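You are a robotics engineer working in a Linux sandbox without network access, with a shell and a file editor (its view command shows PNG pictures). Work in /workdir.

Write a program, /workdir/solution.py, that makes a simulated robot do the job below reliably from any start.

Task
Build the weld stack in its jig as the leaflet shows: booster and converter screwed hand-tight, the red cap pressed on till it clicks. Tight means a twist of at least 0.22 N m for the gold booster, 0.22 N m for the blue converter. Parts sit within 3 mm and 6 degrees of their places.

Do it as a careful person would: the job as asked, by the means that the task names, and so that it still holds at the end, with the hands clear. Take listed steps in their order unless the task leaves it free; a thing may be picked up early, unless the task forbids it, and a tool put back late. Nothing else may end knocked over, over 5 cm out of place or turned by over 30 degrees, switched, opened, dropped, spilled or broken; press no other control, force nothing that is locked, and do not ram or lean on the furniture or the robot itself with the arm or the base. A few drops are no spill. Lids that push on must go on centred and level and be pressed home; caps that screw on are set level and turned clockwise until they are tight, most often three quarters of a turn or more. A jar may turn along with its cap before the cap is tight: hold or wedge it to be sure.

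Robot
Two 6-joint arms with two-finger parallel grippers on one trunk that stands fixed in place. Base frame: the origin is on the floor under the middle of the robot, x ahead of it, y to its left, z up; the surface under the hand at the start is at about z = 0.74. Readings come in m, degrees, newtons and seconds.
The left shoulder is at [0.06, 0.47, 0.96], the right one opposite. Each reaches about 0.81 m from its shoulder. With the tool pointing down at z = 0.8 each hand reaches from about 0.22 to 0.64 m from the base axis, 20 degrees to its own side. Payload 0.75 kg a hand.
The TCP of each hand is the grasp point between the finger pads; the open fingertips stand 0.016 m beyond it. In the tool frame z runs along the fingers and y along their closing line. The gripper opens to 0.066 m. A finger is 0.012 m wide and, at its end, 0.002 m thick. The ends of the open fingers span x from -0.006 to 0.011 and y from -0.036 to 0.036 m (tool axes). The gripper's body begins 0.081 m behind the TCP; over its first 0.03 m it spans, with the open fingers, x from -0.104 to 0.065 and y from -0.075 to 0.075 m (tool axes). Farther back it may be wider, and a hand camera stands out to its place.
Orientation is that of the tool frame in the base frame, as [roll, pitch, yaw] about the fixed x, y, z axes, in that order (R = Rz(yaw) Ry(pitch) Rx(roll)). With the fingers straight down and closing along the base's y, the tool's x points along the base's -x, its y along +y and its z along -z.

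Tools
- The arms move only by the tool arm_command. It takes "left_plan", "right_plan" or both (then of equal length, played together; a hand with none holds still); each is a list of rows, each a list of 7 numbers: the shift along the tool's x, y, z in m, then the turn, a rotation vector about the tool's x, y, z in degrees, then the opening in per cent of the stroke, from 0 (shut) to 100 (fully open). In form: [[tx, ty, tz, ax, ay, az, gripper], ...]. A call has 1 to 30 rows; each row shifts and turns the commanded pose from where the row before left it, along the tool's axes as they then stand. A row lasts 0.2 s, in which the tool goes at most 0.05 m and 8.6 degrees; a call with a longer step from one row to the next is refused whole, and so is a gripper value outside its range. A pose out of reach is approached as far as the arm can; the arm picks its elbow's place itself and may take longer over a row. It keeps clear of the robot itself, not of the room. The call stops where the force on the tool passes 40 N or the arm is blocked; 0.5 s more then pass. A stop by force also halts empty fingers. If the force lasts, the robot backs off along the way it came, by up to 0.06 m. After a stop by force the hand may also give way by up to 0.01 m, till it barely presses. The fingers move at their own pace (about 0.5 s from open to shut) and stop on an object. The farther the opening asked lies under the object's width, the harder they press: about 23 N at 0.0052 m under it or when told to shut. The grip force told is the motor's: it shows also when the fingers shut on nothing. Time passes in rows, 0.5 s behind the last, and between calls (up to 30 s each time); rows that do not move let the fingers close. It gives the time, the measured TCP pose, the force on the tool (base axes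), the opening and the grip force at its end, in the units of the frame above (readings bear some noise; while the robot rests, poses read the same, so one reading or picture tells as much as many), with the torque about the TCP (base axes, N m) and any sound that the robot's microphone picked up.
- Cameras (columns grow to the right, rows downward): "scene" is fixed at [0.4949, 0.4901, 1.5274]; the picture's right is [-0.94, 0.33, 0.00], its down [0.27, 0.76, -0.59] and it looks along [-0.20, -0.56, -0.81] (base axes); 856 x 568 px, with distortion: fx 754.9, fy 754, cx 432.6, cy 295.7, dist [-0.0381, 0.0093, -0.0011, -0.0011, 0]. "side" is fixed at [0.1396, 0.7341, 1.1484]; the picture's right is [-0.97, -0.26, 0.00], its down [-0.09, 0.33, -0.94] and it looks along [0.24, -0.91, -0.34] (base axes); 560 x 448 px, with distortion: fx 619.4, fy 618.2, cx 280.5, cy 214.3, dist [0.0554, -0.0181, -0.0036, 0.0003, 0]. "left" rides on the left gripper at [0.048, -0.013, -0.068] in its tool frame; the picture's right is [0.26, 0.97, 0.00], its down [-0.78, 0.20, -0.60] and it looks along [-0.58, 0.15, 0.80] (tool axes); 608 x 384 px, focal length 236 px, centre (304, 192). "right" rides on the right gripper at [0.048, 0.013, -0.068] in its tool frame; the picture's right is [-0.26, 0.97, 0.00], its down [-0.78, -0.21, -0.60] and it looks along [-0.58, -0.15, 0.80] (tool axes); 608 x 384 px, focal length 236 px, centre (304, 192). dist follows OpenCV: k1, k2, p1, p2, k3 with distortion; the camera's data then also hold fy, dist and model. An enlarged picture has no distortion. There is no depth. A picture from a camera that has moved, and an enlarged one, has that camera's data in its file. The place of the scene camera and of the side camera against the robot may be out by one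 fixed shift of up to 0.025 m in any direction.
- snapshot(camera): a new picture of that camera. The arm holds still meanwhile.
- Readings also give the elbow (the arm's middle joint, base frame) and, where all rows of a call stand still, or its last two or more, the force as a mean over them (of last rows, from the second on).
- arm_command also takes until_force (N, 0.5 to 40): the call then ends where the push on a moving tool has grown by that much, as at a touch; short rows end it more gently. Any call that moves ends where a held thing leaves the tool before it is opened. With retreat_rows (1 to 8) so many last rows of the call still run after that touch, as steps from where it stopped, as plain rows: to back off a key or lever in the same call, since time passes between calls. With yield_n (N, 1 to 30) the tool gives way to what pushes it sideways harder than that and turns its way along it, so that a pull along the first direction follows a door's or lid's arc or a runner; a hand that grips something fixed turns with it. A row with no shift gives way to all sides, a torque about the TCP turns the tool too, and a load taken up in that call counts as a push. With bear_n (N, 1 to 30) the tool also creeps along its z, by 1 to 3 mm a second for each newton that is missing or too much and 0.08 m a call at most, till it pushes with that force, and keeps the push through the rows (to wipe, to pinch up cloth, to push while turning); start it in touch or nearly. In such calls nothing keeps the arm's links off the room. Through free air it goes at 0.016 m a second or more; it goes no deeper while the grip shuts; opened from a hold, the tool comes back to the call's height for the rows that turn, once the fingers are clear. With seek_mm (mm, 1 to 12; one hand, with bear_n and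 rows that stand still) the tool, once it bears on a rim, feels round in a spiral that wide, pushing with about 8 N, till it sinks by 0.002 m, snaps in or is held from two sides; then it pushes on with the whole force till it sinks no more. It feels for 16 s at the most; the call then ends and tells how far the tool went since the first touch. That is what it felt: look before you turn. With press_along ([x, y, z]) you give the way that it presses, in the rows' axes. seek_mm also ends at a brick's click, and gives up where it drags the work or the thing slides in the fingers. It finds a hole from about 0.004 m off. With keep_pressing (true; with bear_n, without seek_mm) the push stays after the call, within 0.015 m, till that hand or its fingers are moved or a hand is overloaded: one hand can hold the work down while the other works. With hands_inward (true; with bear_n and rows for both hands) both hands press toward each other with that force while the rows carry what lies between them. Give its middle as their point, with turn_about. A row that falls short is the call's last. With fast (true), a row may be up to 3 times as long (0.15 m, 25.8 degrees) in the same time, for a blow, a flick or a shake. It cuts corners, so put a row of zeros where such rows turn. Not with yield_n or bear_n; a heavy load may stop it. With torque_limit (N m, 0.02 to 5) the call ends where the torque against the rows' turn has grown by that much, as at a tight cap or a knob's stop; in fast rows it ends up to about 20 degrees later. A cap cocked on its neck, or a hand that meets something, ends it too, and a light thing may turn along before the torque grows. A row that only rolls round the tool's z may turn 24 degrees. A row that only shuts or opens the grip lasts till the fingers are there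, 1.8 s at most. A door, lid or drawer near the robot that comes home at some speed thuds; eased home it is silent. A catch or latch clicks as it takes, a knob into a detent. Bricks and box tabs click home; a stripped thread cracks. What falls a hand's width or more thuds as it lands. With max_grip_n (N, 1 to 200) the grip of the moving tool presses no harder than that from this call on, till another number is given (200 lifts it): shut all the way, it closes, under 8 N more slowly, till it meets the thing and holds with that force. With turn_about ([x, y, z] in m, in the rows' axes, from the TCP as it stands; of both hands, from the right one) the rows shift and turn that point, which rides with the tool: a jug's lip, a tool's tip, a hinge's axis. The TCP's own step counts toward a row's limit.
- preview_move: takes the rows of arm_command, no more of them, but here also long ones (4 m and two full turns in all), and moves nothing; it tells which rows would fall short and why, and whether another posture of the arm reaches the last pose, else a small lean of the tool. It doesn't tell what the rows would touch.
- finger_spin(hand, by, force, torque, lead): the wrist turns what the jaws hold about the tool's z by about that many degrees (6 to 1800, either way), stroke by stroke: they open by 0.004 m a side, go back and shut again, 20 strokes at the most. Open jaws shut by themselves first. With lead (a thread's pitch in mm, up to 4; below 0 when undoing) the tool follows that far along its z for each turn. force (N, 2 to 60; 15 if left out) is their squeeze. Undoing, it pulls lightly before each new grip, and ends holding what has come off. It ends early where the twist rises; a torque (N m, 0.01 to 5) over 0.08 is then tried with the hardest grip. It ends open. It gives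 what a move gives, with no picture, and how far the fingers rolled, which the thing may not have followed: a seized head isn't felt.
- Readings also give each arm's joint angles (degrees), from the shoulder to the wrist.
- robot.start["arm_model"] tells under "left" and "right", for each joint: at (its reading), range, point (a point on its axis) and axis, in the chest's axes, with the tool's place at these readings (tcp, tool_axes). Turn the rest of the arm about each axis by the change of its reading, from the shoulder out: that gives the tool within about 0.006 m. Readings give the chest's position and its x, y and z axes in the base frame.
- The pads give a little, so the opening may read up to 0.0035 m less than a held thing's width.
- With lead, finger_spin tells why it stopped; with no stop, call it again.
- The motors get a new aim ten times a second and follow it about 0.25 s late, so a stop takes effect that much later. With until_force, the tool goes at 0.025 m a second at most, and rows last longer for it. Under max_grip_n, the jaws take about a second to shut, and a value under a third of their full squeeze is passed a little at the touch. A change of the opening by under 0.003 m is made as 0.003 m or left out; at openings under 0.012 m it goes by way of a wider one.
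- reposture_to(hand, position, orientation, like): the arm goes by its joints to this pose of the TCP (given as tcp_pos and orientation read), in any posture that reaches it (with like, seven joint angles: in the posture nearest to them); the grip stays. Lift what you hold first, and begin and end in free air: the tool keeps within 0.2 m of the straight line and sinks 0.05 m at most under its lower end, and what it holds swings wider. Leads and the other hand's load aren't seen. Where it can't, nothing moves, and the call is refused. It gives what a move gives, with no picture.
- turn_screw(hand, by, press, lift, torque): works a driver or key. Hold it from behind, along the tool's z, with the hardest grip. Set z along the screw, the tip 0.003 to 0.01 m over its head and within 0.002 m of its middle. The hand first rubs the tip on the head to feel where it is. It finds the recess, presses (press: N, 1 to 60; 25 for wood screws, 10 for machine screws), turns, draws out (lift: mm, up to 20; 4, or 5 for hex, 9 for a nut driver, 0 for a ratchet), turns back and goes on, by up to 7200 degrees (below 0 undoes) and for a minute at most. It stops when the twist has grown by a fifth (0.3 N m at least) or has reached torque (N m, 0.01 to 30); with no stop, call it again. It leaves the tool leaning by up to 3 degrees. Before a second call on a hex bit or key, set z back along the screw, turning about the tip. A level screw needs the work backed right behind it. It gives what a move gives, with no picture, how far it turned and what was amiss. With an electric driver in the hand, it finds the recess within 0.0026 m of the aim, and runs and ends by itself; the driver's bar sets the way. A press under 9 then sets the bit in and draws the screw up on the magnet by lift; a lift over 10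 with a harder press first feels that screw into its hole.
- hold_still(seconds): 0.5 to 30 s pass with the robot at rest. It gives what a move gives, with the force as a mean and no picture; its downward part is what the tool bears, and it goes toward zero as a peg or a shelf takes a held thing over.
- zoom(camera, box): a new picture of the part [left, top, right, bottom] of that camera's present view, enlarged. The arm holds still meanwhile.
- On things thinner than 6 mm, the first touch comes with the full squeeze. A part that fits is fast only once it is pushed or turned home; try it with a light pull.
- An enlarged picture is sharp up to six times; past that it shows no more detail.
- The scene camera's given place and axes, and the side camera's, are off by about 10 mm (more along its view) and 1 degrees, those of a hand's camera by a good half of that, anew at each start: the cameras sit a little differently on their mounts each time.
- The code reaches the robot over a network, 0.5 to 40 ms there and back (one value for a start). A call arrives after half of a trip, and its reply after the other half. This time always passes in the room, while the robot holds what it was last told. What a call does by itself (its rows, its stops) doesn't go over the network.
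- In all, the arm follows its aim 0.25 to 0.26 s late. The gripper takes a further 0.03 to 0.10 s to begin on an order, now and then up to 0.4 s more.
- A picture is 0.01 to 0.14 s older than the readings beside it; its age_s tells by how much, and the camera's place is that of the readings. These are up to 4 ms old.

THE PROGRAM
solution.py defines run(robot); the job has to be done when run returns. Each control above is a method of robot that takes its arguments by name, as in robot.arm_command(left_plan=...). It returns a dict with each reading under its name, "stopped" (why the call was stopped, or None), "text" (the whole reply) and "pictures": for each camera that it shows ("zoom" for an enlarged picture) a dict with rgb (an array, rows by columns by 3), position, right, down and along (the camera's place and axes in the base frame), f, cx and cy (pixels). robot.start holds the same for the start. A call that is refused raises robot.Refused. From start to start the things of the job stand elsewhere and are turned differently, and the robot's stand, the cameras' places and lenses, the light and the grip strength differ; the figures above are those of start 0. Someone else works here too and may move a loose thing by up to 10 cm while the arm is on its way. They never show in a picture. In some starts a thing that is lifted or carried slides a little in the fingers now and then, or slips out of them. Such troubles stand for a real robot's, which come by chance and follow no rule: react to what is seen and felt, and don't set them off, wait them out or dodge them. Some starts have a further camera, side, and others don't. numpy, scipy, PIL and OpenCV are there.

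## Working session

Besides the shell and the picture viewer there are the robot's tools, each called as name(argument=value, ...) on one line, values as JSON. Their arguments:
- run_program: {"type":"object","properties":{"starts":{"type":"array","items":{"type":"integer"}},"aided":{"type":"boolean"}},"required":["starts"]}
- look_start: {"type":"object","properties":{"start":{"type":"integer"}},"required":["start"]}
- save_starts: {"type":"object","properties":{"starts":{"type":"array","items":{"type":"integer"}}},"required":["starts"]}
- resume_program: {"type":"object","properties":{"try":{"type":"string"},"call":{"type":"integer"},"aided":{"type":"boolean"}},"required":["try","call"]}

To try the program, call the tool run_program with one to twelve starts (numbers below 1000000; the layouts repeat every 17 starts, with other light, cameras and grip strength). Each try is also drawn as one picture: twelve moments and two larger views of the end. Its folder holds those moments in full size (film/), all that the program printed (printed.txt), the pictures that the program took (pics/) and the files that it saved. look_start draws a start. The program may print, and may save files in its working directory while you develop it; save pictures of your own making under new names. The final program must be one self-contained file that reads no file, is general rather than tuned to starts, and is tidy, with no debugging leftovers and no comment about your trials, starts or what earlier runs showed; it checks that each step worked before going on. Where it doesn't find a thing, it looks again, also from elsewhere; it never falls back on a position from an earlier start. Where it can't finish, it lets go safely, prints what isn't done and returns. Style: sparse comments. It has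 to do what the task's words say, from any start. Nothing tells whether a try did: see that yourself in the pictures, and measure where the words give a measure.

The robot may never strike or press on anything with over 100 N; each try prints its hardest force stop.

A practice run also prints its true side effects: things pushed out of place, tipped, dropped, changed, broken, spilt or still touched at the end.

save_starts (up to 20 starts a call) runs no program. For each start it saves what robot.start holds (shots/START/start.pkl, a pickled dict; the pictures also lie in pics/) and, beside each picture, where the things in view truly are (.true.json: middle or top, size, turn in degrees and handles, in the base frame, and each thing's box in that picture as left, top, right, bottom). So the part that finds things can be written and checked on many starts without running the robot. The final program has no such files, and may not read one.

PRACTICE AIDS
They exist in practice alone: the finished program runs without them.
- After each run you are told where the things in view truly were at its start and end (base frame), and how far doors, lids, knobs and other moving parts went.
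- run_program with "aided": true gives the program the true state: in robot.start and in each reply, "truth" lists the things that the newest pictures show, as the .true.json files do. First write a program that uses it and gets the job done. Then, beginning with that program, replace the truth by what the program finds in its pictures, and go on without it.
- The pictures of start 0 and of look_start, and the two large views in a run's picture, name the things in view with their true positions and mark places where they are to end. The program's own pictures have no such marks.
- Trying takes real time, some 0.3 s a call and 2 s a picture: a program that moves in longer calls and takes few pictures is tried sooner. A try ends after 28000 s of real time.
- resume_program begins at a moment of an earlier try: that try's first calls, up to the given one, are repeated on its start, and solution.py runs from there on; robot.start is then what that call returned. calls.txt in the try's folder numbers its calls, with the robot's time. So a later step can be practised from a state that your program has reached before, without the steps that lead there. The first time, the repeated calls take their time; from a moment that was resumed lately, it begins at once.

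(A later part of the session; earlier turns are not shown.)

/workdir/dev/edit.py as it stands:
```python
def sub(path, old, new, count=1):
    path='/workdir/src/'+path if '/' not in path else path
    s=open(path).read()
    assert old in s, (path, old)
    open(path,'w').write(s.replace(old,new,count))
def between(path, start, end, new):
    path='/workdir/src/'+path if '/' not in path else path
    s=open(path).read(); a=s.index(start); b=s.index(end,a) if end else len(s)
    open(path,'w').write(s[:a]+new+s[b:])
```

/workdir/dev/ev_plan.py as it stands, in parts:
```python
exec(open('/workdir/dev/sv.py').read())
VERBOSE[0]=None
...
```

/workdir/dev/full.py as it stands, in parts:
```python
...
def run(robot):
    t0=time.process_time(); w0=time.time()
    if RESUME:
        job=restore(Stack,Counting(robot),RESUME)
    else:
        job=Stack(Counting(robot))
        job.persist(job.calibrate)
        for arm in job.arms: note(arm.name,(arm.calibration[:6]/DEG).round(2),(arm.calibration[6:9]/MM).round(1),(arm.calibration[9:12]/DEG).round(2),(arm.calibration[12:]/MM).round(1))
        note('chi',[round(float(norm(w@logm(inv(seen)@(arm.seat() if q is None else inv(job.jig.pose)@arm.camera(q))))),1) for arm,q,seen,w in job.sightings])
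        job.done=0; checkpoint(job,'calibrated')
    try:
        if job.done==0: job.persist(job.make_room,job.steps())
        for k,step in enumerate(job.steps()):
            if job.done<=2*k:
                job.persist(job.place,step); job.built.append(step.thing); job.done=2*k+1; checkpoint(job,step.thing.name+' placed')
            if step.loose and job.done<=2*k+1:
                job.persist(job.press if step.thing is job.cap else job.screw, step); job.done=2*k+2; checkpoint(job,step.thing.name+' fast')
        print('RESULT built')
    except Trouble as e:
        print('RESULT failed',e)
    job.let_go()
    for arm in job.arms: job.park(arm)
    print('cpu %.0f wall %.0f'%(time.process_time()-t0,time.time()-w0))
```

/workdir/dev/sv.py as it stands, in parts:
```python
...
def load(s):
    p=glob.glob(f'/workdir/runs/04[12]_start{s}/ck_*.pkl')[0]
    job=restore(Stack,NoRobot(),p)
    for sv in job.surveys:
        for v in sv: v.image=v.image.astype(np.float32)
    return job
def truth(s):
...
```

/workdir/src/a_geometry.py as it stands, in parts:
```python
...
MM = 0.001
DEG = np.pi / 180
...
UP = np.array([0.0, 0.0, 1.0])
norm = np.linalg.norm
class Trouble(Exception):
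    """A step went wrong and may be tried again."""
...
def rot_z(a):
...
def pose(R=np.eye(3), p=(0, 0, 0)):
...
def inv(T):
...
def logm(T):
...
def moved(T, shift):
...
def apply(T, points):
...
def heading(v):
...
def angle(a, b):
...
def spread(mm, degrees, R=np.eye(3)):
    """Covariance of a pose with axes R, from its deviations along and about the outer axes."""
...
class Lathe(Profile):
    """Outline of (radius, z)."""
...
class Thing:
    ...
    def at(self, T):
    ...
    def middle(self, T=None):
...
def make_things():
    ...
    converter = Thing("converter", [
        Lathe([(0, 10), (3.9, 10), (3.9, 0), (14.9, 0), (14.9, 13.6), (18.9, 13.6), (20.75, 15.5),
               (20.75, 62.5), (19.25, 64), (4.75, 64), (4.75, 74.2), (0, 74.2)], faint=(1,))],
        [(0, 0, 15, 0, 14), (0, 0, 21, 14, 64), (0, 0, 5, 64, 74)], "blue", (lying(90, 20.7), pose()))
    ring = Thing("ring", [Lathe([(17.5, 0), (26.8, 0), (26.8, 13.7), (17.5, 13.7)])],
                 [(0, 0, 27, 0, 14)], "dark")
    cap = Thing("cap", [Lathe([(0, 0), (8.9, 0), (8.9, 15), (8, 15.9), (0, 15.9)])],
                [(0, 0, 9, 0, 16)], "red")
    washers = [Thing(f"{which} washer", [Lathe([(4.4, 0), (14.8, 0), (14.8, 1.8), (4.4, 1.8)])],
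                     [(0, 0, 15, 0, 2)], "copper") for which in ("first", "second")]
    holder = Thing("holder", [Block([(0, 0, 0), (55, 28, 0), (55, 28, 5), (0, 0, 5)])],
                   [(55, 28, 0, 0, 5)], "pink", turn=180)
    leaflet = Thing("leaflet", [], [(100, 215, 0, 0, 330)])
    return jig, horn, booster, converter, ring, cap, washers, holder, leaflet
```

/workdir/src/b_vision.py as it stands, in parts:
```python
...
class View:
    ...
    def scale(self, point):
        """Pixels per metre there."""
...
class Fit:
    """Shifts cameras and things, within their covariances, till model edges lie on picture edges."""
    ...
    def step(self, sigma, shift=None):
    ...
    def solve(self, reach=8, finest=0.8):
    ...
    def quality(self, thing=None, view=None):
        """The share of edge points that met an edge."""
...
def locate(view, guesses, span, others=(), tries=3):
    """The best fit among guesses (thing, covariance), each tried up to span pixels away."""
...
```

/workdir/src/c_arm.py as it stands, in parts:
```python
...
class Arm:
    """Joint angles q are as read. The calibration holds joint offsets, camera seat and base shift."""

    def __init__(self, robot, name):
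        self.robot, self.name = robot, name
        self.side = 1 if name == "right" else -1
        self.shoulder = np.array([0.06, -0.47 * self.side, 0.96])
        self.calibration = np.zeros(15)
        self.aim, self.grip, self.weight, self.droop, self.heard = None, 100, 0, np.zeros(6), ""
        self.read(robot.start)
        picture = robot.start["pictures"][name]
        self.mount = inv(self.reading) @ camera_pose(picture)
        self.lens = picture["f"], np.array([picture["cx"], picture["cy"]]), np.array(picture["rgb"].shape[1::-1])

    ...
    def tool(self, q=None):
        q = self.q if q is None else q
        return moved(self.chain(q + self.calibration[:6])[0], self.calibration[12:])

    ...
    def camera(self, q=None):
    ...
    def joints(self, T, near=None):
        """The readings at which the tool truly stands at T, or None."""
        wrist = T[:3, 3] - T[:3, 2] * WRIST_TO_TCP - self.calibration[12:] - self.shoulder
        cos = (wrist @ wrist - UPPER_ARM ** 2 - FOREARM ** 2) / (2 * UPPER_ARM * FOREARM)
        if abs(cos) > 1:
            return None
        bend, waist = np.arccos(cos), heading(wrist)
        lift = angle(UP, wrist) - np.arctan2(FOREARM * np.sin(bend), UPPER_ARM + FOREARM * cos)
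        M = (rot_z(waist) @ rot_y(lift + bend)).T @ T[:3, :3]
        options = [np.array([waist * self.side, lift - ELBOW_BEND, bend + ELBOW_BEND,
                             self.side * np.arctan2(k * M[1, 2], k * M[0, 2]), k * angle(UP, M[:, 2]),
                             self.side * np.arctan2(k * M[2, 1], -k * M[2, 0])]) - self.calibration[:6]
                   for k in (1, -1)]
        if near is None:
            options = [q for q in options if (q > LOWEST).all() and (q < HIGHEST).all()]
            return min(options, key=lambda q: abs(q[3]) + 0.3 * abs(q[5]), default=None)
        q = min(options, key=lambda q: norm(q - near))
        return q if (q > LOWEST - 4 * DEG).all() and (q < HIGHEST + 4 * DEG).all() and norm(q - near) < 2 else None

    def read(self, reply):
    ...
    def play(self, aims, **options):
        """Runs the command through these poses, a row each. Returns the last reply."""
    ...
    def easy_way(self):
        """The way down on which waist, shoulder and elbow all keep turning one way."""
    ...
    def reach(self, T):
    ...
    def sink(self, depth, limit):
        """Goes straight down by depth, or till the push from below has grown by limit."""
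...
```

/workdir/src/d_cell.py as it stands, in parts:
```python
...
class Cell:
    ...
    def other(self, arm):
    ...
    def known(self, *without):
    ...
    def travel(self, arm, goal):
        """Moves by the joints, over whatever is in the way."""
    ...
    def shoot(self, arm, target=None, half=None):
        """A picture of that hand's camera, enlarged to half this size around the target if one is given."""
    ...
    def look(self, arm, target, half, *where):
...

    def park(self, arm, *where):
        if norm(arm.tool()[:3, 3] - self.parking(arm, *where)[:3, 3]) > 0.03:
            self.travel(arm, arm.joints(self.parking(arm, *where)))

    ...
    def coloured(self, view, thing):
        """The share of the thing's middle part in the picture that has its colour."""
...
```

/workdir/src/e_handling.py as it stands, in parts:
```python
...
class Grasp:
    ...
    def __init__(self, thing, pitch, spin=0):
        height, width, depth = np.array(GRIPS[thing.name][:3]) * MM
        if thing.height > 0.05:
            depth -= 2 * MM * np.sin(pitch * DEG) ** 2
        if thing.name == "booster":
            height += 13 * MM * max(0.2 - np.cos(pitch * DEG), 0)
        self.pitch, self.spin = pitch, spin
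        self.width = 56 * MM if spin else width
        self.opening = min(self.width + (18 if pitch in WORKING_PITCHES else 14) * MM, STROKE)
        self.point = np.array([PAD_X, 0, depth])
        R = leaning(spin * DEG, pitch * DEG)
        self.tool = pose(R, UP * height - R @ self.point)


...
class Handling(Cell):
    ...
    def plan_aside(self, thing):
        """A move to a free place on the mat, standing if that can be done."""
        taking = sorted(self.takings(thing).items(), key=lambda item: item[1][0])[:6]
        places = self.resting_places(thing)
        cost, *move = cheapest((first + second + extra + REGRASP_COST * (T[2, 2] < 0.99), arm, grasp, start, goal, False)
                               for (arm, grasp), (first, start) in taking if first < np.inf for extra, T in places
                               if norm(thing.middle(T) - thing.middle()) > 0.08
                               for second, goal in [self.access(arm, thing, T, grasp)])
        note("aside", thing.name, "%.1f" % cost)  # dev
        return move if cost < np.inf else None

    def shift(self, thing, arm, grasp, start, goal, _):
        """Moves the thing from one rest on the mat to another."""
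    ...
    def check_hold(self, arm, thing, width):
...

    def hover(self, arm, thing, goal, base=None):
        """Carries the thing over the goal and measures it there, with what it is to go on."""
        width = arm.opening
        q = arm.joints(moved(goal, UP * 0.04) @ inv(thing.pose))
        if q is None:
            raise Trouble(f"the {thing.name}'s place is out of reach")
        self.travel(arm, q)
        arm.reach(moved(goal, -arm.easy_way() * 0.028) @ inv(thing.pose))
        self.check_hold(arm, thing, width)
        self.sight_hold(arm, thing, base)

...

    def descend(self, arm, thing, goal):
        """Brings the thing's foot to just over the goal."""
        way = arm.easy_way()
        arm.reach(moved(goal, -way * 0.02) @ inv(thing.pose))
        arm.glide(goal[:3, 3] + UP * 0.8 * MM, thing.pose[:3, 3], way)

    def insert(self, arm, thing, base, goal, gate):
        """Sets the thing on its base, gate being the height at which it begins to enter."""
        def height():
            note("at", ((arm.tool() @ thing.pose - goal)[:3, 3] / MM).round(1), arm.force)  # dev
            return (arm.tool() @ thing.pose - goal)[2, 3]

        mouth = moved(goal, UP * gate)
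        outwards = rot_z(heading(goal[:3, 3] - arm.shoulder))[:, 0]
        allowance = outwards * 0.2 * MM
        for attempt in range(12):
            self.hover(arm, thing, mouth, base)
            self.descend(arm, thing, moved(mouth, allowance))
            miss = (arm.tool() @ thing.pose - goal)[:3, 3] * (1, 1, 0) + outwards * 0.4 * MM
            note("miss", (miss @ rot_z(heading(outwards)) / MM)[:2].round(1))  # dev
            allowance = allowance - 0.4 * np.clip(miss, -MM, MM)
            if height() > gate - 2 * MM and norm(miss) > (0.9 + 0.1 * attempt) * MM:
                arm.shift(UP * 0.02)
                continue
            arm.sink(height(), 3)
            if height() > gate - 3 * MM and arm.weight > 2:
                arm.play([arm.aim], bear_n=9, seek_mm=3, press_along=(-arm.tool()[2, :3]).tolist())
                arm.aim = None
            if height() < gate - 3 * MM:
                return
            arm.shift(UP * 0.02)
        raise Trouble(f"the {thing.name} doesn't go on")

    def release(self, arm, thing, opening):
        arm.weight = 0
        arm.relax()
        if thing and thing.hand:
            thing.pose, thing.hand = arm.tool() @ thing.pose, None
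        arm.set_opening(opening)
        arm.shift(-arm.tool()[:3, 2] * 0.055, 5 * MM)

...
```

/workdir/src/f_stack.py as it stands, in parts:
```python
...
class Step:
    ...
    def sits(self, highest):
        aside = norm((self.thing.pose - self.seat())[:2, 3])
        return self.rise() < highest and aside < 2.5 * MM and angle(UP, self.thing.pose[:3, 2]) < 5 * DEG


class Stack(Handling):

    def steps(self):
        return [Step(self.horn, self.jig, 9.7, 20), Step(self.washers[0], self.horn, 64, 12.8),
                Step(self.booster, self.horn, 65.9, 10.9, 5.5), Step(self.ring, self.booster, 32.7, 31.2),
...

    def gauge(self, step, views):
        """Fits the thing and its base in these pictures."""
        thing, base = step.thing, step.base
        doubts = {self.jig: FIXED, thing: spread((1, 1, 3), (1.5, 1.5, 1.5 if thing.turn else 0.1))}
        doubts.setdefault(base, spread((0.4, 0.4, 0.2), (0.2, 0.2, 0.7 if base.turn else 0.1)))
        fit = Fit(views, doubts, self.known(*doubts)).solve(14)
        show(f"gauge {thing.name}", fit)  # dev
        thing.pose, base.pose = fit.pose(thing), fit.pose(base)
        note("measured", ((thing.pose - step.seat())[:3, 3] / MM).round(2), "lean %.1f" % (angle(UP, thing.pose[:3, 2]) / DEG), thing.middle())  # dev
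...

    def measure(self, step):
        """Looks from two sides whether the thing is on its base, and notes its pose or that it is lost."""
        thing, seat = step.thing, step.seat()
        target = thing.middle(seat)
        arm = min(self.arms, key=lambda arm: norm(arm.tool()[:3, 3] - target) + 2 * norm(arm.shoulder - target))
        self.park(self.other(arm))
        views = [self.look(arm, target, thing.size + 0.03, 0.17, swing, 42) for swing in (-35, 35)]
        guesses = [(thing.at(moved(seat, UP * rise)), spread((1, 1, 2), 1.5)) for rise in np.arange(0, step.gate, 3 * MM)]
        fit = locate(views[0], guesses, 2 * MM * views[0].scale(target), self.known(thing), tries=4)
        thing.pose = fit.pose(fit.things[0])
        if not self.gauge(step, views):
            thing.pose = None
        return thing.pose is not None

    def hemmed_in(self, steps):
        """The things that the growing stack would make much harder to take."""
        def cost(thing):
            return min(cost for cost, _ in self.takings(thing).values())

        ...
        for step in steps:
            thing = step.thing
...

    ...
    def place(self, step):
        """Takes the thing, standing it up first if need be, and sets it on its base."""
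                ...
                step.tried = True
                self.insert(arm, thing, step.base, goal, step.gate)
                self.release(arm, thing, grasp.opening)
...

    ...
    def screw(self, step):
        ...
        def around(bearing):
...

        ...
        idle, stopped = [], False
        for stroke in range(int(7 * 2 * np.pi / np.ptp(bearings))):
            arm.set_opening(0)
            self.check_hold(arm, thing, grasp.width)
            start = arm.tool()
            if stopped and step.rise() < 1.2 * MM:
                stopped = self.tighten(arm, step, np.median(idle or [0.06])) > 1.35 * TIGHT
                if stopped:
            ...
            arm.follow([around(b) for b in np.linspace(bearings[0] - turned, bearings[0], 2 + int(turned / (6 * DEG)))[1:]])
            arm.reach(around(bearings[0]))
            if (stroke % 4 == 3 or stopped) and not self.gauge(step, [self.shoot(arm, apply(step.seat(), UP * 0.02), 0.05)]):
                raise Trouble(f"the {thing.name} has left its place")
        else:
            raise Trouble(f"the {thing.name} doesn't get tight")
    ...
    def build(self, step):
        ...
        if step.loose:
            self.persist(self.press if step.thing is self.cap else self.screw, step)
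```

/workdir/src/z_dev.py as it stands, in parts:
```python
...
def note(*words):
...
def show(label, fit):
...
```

```bash
cd /workdir && for s in 35 37 38 40 42 46; do echo == $s; grep -h "screw\|twists\|snapped\|CHECKPOINT\|measured" runs/043_start$s/log.txt | grep -B1 "CHECKPOINT.*fast\|twists\|snapped" | grep -v "^--\|CHECKP" | cut -c1-210; done
```

```text
== 35
[608 817s] measured [-0.21 -0.14 -0.03] lean 0.7 [ 0.51   -0.0138  0.8541]
[616 823s] twists [-0.02  0.11  0.07  0.37  0.44  0.49] idle 0.09
[625 835s] measured [-0.23 -0.14 -0.28] lean 0.1 [ 0.5097 -0.0133  0.8538]
[1111 1483s] measured [-0.02  0.31 -0.04] lean 0.2 [ 0.5096 -0.0127  0.918 ]
[1121 1491s] twists [0.07 0.3  0.24 0.42 0.43 0.41 0.47 0.53] idle 0.09
[1131 1504s] measured [-0.08  0.23  0.23] lean 0.2 [ 0.5095 -0.0128  0.9182]
[1239 1639s] snapped True snap
[1247 1648s] measured [ 0.13  0.09 -0.23] lean 1.0 [ 0.5095 -0.0129  0.9536]
== 37
[555 723s] measured [-0.27  0.07  0.22] lean 0.2 [ 0.4675 -0.0109  0.8542]
[602 758s] twists [-0.02  0.03  0.14  0.32  0.28  0.23  0.23  0.18  0.24  0.16  0.11  0.13  0.12  0.2   0.23  0.25  0.32  0.35  0.37  0.35  0.45  0.37  0.4   0.33  0.3   0.3   0.26  0.28  0.18  0.25  0.18  0.09
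[611 768s] measured [-0.34  0.22 -0.16] lean 0.2 [ 0.4676 -0.0109  0.8538]
[1087 1400s] measured [ 0.95  0.14 -1.04] lean 0.3 [ 0.4685 -0.0107  0.9171]
[1105 1414s] twists [ 0.04 -0.01  0.17  0.17  0.18  0.21  0.25  0.28  0.38  0.41  0.33  0.39  0.48  0.34  0.54  0.48] idle 0.08
[1114 1424s] measured [-0.04 -0.34  0.11] lean 0.4 [ 0.4677 -0.0106  0.9182]
[1213 1550s] snapped True snap
[1221 1558s] measured [ 0.15  0.07 -0.28] lean 0.7 [ 0.4682 -0.0117  0.9535]
== 38
[695 903s] measured [-0.25  0.04  0.02] lean 0.2 [0.5102 0.0395 0.854 ]
[704 910s] twists [0.01 0.05 0.15 0.34 0.39 0.46 0.47] idle 0.08
[713 920s] measured [-0.12  0.12 -0.31] lean 0.2 [0.5105 0.0397 0.8537]
[1217 1617s] measured [ 0.71  0.06 -0.71] lean 0.2 [0.5109 0.0399 0.9173]
[1224 1623s] twists [0.01 0.11 0.04 0.46 0.43] idle 0.08
[1233 1633s] measured [ 0.11 -0.27  0.08] lean 0.2 [0.5104 0.0399 0.9181]
[1340 1768s] snapped True snap
[1348 1777s] measured [ 0.07 -0.19 -0.25] lean 1.0 [0.5104 0.0397 0.9535]
== 40
[843 1095s] measured [-0.12 -0.92 -0.16] lean 0.5 [ 0.4699 -0.014   0.8541]
[856 1105s] twists [0.07 0.23 0.33 0.19 0.27 0.26 0.35 0.44 0.37 0.51 0.57] idle 0.07
[866 1118s] measured [-0.14 -0.02 -0.27] lean 0.2 [ 0.4696 -0.0129  0.854 ]
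[1348 1793s] measured [ 0.91  0.   -0.86] lean 0.2 [ 0.471  -0.0124  0.9172]
[1361 1803s] twists [-0.    0.14  0.29  0.31  0.29  0.33  0.38  0.42  0.41  0.49  0.49] idle 0.08
[1370 1813s] measured [ 0.01 -0.37  0.03] lean 0.2 [ 0.4704 -0.0127  0.9181]
[1486 1959s] snapped True snap
[1494 1969s] measured [ 0.15  0.1  -0.29] lean 0.9 [ 0.4697 -0.0134  0.9534]
== 42
[1019 1328s] measured [-0.13 -0.33  0.35] lean 0.2 [ 0.4659 -0.1595  0.8543]
[1047 1349s] twists [-0.01  0.14  0.3   0.32  0.35  0.3   0.29  0.34  0.27  0.28  0.26  0.25  0.21  0.2   0.19  0.1   0.15  0.16  0.17  0.23  0.26  0.31  0.33  0.41  0.42  0.43] idle 0.07
[1056 1360s] measured [-0.27  0.09 -0.21] lean 0.1 [ 0.4657 -0.1591  0.8538]
[1433 1893s] measured [ 0.07  0.45 -0.61] lean 0.2 [ 0.4662 -0.1588  0.9174]
[1451 1907s] twists [0.03 0.02 0.12 0.25 0.32 0.3  0.34 0.38 0.32 0.37 0.39 0.4  0.42 0.41 0.46 0.44] idle 0.08
[1460 1919s] measured [ 0.1   0.66 -0.26] lean 0.2 [ 0.466  -0.1585  0.9177]
[1559 2044s] snapped True snap
[1567 2053s] measured [ 0.21  0.07 -0.26] lean 1.0 [ 0.4657 -0.158   0.9532]
== 46
[610 808s] measured [-0.12 -0.34  0.27] lean 0.5 [ 0.4626 -0.0162  0.8543]
[631 824s] twists [ 0.05 -0.    0.13  0.3   0.3   0.26  0.21  0.19  0.23  0.09  0.13  0.13  0.24  0.29  0.32  0.31  0.4   0.45  0.45] idle 0.07
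[640 835s] measured [-0.07 -0.07  0.16] lean 0.1 [ 0.4622 -0.0153  0.8542]
[1080 1465s] measured [ 0.36 -2.29  0.01] lean 0.3 [ 0.4631 -0.0162  0.918 ]
[1101 1481s] twists [0.04 0.17 0.13 0.21 0.23 0.26 0.23 0.28 0.3  0.33 0.35 0.34 0.33 0.37 0.37 0.39 0.4  0.42 0.43] idle 0.09
[1111 1493s] measured [-0.62 -1.67 -0.83] lean 0.2 [ 0.4625 -0.0153  0.9172]
[1241 1652s] snapped True snap
[1249 1661s] measured [ 0.16  0.14 -0.27] lean 0.8 [ 0.4631 -0.0154  0.9529]
```

```bash
cd /workdir && awk '/plan converter/{f=1} f' runs/043_start46/log.txt | grep "gauge\|measured\|screw\|held" | cut -c1-150 | head -30;  python3 dev/mont.py 2 800 runs/043_start46/dbg/1080_0_gauge.png runs/043_start46/dbg/1111_0_gauge.png runs/043_start38/dbg/0935_0_held.png runs/043_start38/dbg/1030_0_held.png
```

```text
[841 1084s] held converter | converter 0.76
[898 1154s] held converter | jig 0.00 converter 0.74 booster 0.71
[931 1213s] gauge converter | jig 0.00 converter 0.73 booster 0.68 ; jig 0.00 converter 0.73 booster 0.67
[931 1213s] measured [0.27 0.32 5.15] lean 0.3 [ 0.4625 -0.015   0.9231]
[931 1213s] screw right 32 [94.  4.]
[980 1292s] gauge converter | jig 0.00 converter 0.73 booster 0.59
[980 1292s] measured [ 0.56 -1.56  3.33] lean 0.4 [ 0.463  -0.0163  0.9213]
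[1010 1346s] gauge converter | jig 0.00 converter 0.76 booster 0.57
[1010 1346s] measured [ 0.43 -1.94  2.42] lean 0.4 [ 0.463  -0.0164  0.9204]
[1040 1401s] gauge converter | jig 0.00 converter 0.74 booster 0.55
[1040 1401s] measured [ 0.32 -2.22  1.14] lean 0.3 [ 0.4631 -0.0164  0.9191]
[1070 1456s] gauge converter | jig 0.00 converter 0.73 booster 0.54
[1070 1456s] measured [ 0.4  -2.12 -0.2 ] lean 0.2 [ 0.4632 -0.0161  0.9178]
[1073 1460s] stopped stopped in row 3 (right hand): the torque grew by the amount asked; the commanded pose is now the measured one
[1080 1465s] gauge converter | jig 0.00 converter 0.78 booster 0.56
[1080 1465s] measured [ 0.36 -2.29  0.01] lean 0.3 [ 0.4631 -0.0162  0.918 ]
[1111 1493s] gauge converter | jig 0.00 converter 0.75 booster 0.46 ; jig 0.00 converter 0.75 booster 0.56
[1111 1493s] measured [-0.62 -1.67 -0.83] lean 0.2 [ 0.4625 -0.0153  0.9172]
[1150 1539s] held cap | jig 0.00 cap 0.59 converter 0.68
[1168 1559s] held cap | jig 0.00 cap 0.57 converter 0.68
[1204 1604s] gauge cap | jig 0.00 cap 0.61 converter 0.73 ; jig 0.00 cap 0.63 converter 0.75
[1204 1604s] measured [-0.14 -0.07  0.93] lean 0.9 [ 0.4626 -0.0157  0.954 ]
[1249 1661s] gauge cap | jig 0.00 cap 0.62 converter 0.74 ; jig 0.00 cap 0.63 converter 0.76
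[1249 1661s] measured [ 0.16  0.14 -0.27] lean 0.8 [ 0.4631 -0.0154  0.9529]
```

View /tmp/mont.png

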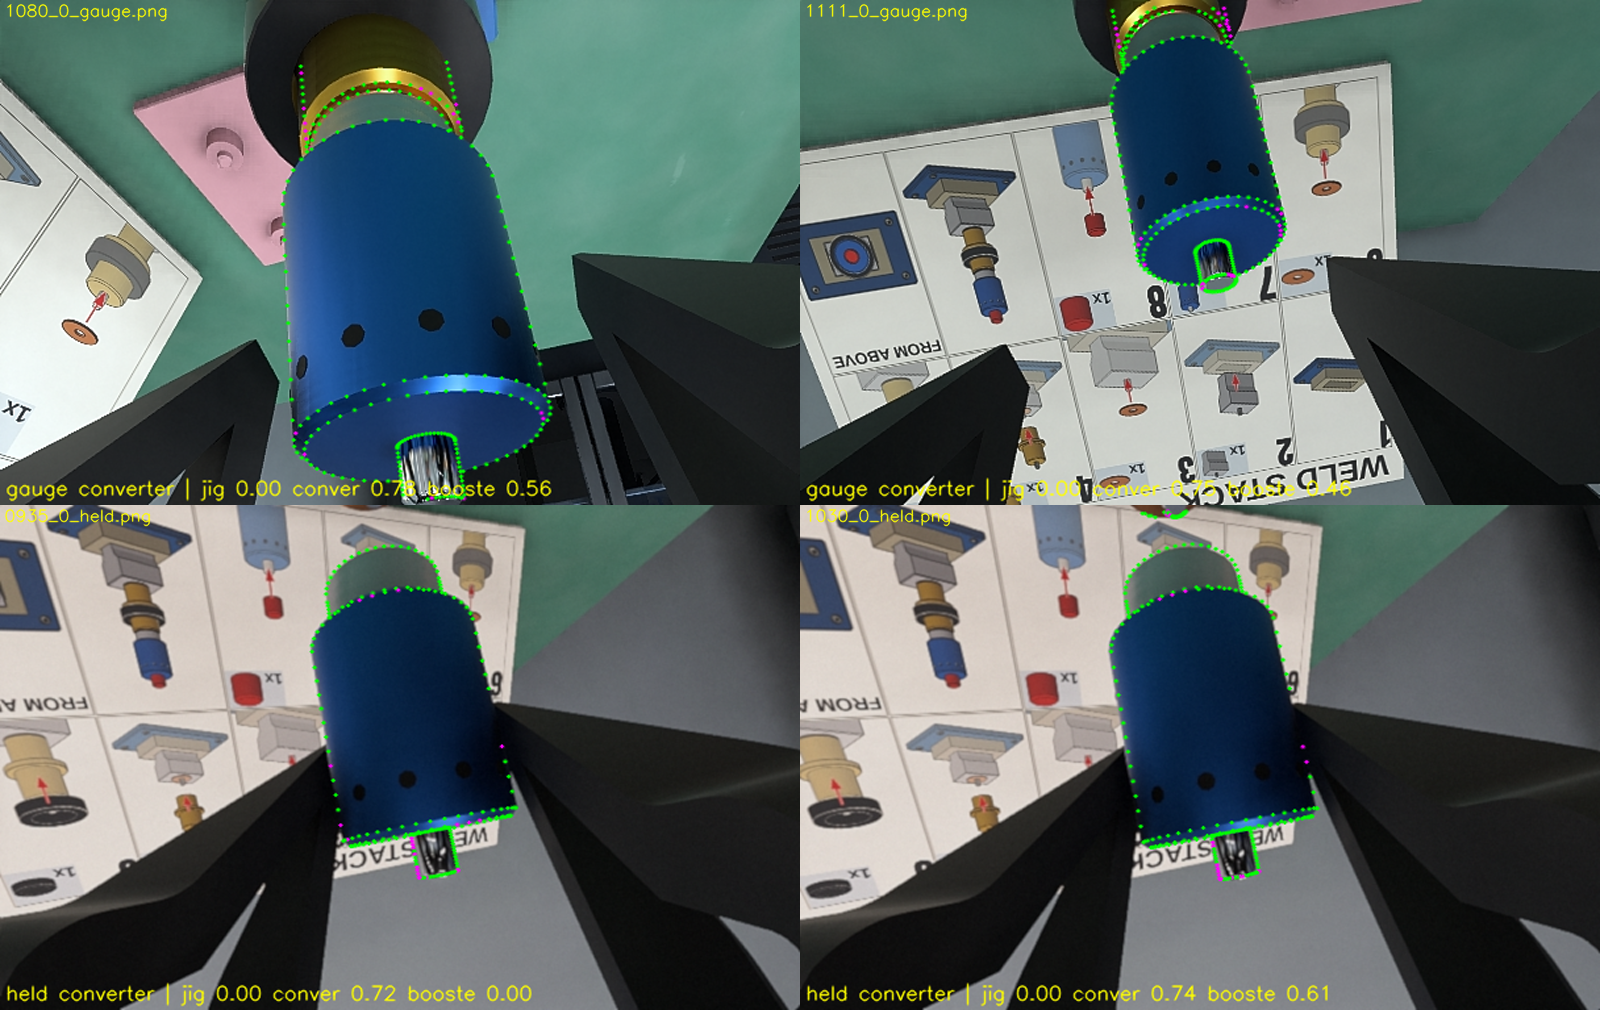

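```bash
cd /workdir && cat > /tmp/e.py <<'E'
exec(open('/workdir/dev/edit.py').read())
sub('a_geometry.py','Lathe([(4.4, 0), (14.8, 0), (14.8, 1.8), (4.4, 1.8)])','Lathe([(4.35, 0), (14.6, 0), (14.6, 1.8), (4.35, 1.8)])')
sub('c_arm.py','''    """Joint angles q are as read. The calibration holds joint offsets, camera seat and base shift."""
''','''    """Joint angles q are as read. The calibration holds joint offsets, camera seat and base shift.

    The trim is what the calibration is still out by at the present place of work.
    """
''')
sub('c_arm.py','self.calibration = np.zeros(15)','self.calibration, self.trim = np.zeros(15), np.zeros(3)')
sub('c_arm.py','self.calibration[:6])[0], self.calibration[12:])','self.calibration[:6])[0], self.calibration[12:] + self.trim)')
sub('c_arm.py','- self.calibration[12:] - self.shoulder','- self.calibration[12:] - self.trim - self.shoulder')
sub('d_cell.py','''    def park(self, arm, *where):
''','''    def park(self, arm, *where):
        arm.trim = np.zeros(3)
''')
sub('e_handling.py','''        if thing.name == "booster":
            height += 13 * MM * max(0.2 - np.cos(pitch * DEG), 0)
''','''        if thing.name == "booster":  # clear of its flange
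            height += 13 * MM * max(0.2 - np.cos(pitch * DEG), 0)
            if abs(pitch) > 110:
                height, width = 15 * MM, 30 * MM
''')
sub('e_handling.py','''note("aside", thing.name, "%.1f" % cost)''','''note("aside", thing.name, "%.1f" % cost, move and (move[0].name, move[1].pitch, move[3][:3, 3]))''')
between('e_handling.py','    def hover(self','    def descend(','''    def hover(self, arm, thing, goal):
        """Carries the thing over the goal and looks how it lies in the fingers."""
        width = arm.opening
        self.travel(arm, arm.joints(moved(goal, UP * 0.04) @ inv(thing.pose)))
        arm.reach(moved(goal, -arm.easy_way() * 0.028) @ inv(thing.pose))
        self.check_hold(arm, thing, width)
        view = self.watch(arm, thing)
        view.doubt = spread(0.2, 0.1)
        doubt = spread((4, 1, 4), (2, 8, 2), thing.pose[:3, :3])
        fit = locate(view, [(thing, doubt)], 6 * MM * view.scale(thing.middle(view.place(thing))))
        show(f"held {thing.name}", fit)  # dev
        if fit.quality() < 0.4:
            raise Trouble(f"the {thing.name} has shifted in the fingers")
        note("in hand moved", (logm(fit.pose(thing) @ inv(thing.pose)) / np.repeat([MM, DEG], 3)).round(1))  # dev
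        thing.pose = fit.pose(thing)

    def watch(self, arm, thing):
        """That arm's picture of a held thing and of what is just beneath it."""
        holder = arm if thing.hand == arm.name else self.other(arm)
        return self.shoot(arm, apply(holder.tool() @ thing.pose, UP * (thing.height / 2 - 15 * MM)), thing.size + 0.025)

    def gauge(self, arm, thing, views):
        """Fits the thing along with the stack so far, and trims the arm, whose picture is the last one, by that."""
        stack = [part for part in self.built or [self.jig] if part is not thing]
        doubts = dict.fromkeys(stack, spread(0.01, (0.01, 0.01, 1)))
        doubts[thing] = spread(1.5, (1.5, 1.5, 1.5 if thing.turn else 0.1))
        fit, view = Fit(views, doubts, self.known(*doubts)).solve(14), views[-1]
        show(f"gauge {thing.name}", fit)  # dev
        if fit.quality(thing, view) < 0.45:
            return False
        seen, true = view.camera @ fit.seen(view, thing), fit.camera(view) @ fit.seen(view, thing)
        arm.trim = arm.trim + (true - seen)[:3, 3]
        thing.pose = inv(view.tools[thing.hand]) @ seen if thing.hand else true
        note("trim", (arm.trim / MM).round(1), "cams", [(logm(fit.moves[v])[:3] / MM).round(1) for v in views])  # dev
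        return self.coloured(view, thing) > 0.25

''')
between('e_handling.py','    def insert(self','    def release(','''    def insert(self, arm, thing, goal, gate):
        """Sets the thing on the stack, gate being the height at which it begins to enter."""
        def offset():
            note("at", ((arm.tool() @ thing.pose - goal)[:3, 3] @ rot_z(heading(outwards)) / MM).round(1), arm.force)  # dev
            return (arm.tool() @ thing.pose - goal)[:3, 3]

        def sight():
            self.gauge(arm, thing, [self.watch(each, thing) for each in (self.other(arm), arm)])

        mouth = moved(goal, UP * gate)
        outwards = rot_z(heading(goal[:3, 3] - arm.shoulder))[:, 0]
        allowance, blocked = outwards * 0.6 * MM, 0
        for attempt in range(12):
            aim = -outwards * 0.4 * MM + rot_z(2.4 * blocked) @ outwards * 0.25 * MM * max(blocked - 1, 0)
            self.hover(arm, thing, mouth)
            if not attempt:
                sight()
            self.descend(arm, thing, moved(mouth, aim + allowance))
            allowance = allowance - 0.4 * np.clip(offset() - aim, -MM, MM) * (1, 1, 0)
            sight()
            *miss, height = offset() - aim
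            note("miss %.1f" % (norm(miss) / MM))  # dev
            if height < gate - 2 * MM or norm(miss) < (0.9 + 0.1 * attempt) * MM:
                arm.sink(height, 3)
                if offset()[2] > gate - 3 * MM and arm.weight > 2 and blocked > 1:
                    arm.play([arm.aim], bear_n=9, seek_mm=3, press_along=(-arm.tool()[2, :3]).tolist())
                    arm.aim = None
                if offset()[2] < gate - 3 * MM:
                    return
                blocked += 1
            arm.shift(UP * 0.02)
        raise Trouble(f"the {thing.name} doesn't go on")

''')
between('f_stack.py','    def gauge(self','    def hemmed_in','''    def measure(self, step):
        """Looks from two sides whether the thing is on its base, and notes its pose or that it is lost."""
        thing, seat = step.thing, step.seat()
        target = thing.middle(seat)
        arm = min(self.arms, key=lambda arm: norm(arm.tool()[:3, 3] - target) + 2 * norm(arm.shoulder - target))
        self.park(self.other(arm))
        arm.trim = np.zeros(3)
        views = [self.look(arm, target - UP * 0.01, thing.size + 0.035, 0.17, swing, 42) for swing in (-35, 35)]
        guesses = [(thing.at(moved(seat, UP * rise)), spread((1, 1, 2), 1.5)) for rise in np.arange(0, step.gate, 3 * MM)]
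        fit = locate(views[0], guesses, 2 * MM * views[0].scale(target), self.known(thing), tries=4)
        thing.pose = fit.pose(fit.things[0])
        if not self.gauge(arm, thing, views):
            thing.pose = None
        else:  # dev
            note("measured", ((thing.pose - step.seat())[:3, 3] / MM).round(2), "lean %.1f" % (angle(UP, thing.pose[:3, 2]) / DEG))  # dev
        return thing.pose is not None

''')
sub('f_stack.py','''angle(UP, self.thing.pose[:3, 2]) < 5 * DEG
''','''angle(UP, self.thing.pose[:3, 2]) < 5 * DEG

    def settle(self):
        """Takes the thing to be just level and at its height, and centred if it is fastened."""
        aside = (self.thing.pose - self.seat())[:3, 3] * (1, 1, 0) * (not self.loose)
        self.thing.pose = pose(rot_z(heading(self.thing.pose[:3, 0])), self.seat()[:3, 3] + aside)
''')
sub('f_stack.py','self.insert(arm, thing, step.base, goal, step.gate)','self.insert(arm, thing, goal, step.gate)')
sub('f_stack.py','''        for stroke in range(int(7 * 2 * np.pi / np.ptp(bearings))):
''','''        for stroke in range(int(7 * 2 * np.pi / np.ptp(bearings))):
            if (stroke % 4 == 0 or stopped) and not self.gauge(arm, thing, [self.shoot(arm, step.seat()[:3, 3], 0.06)]):
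                raise Trouble(f"the {thing.name} has left its place")
            note("  rise", ((thing.pose - step.seat())[:3, 3] / MM).round(1))  # dev
            arm.reach(around(bearings[0]))
''')
sub('f_stack.py','''            arm.reach(around(bearings[0]))
            if (stroke % 4 == 3 or stopped) and not self.gauge(step, [self.shoot(arm, apply(step.seat(), UP * 0.02), 0.05)]):
                raise Trouble(f"the {thing.name} has left its place")
''','')
sub('f_stack.py','''self.screw, step)
''','''self.screw, step)
        step.settle()
''')
sub('/workdir/dev/full.py',"job.built.append(step.thing); job.done","job.built.append(step.thing); step.loose or step.settle(); job.done")
sub('/workdir/dev/full.py',"job.screw, step); job.done","job.screw, step); step.settle(); job.done")
sub('/workdir/dev/sv.py',"    return job","    for a in job.arms: a.trim=np.zeros(3)\n    return job")
E
python3 /tmp/e.py; python3 dev/ev_plan.py 0 0 21 23 25 29; python3 build.py full; grep CHECK runs/043_start38/log.txt; grep CHECK runs/043_start42/log.txt | head -3
```

```text
21 horn l32(0.8,1.3)|firs l25(0.5,0.3)|boos l128(0.8,0.5) l68(0.3,0.2) l25(0.1,0.1) [l32 90]|ring l25(1.9,0.1)|seco l25(0.4,0.1)|conv r46(3.1,0.3) [l32 90]|cap r46(2.0,0.1) [l32] 7s
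23 EARLY boos r128|horn l32(0.7,1.2)|firs l25(0.3,0.5)|boos r68(1.0,0.1) r25(0.2,0.0) [r32 90]|ring l25(1.8,0.2)|seco l25(0.4,0.2)|conv r-92(0.1,0.3) r46(0.7,0.3) [l32 90]|cap r25(1.3,0.1) [r25] 8s
25 horn r32s(0.7,0.6)|firs r32(2.0,0.4)|boos r-116(3.1,0.2) r68(0.3,0.2) r18(0.0,0.0) [r18 90]|ring r18(1.3,0.0)|seco r39(3.9,0.4)|conv r46(1.0,0.5) [r25 90]|cap r18(1.3,0.0) [r18] 7s
29 horn l32(0.5,1.2)|firs l32(1.3,0.3)|boos r-116(4.3,0.6) r68(0.2,0.7) r25(0.4,0.0) [r25 90]|ring l25(1.7,0.2)|seco l25(0.6,0.2)|conv r80(0.8,0.0) r46(0.6,0.4) [r32 90]|cap r25(1.4,0.0) [r25] 12s
1863 lines
[68 77s] CHECKPOINT calibrated 68
[228 263s] CHECKPOINT horn placed 228
[323 380s] CHECKPOINT first washer placed 323
[536 645s] CHECKPOINT booster placed 536
[713 920s] CHECKPOINT booster fast 713
[798 1026s] CHECKPOINT ring placed 798
[893 1141s] CHECKPOINT second washer placed 893
[1058 1365s] CHECKPOINT converter placed 1058
[1233 1633s] CHECKPOINT converter fast 1233
[1305 1721s] CHECKPOINT cap placed 1305
[1348 1777s] CHECKPOINT cap fast 1348
[65 74s] CHECKPOINT calibrated 65
[215 257s] CHECKPOINT horn placed 215
[656 802s] CHECKPOINT first washer placed 656
```

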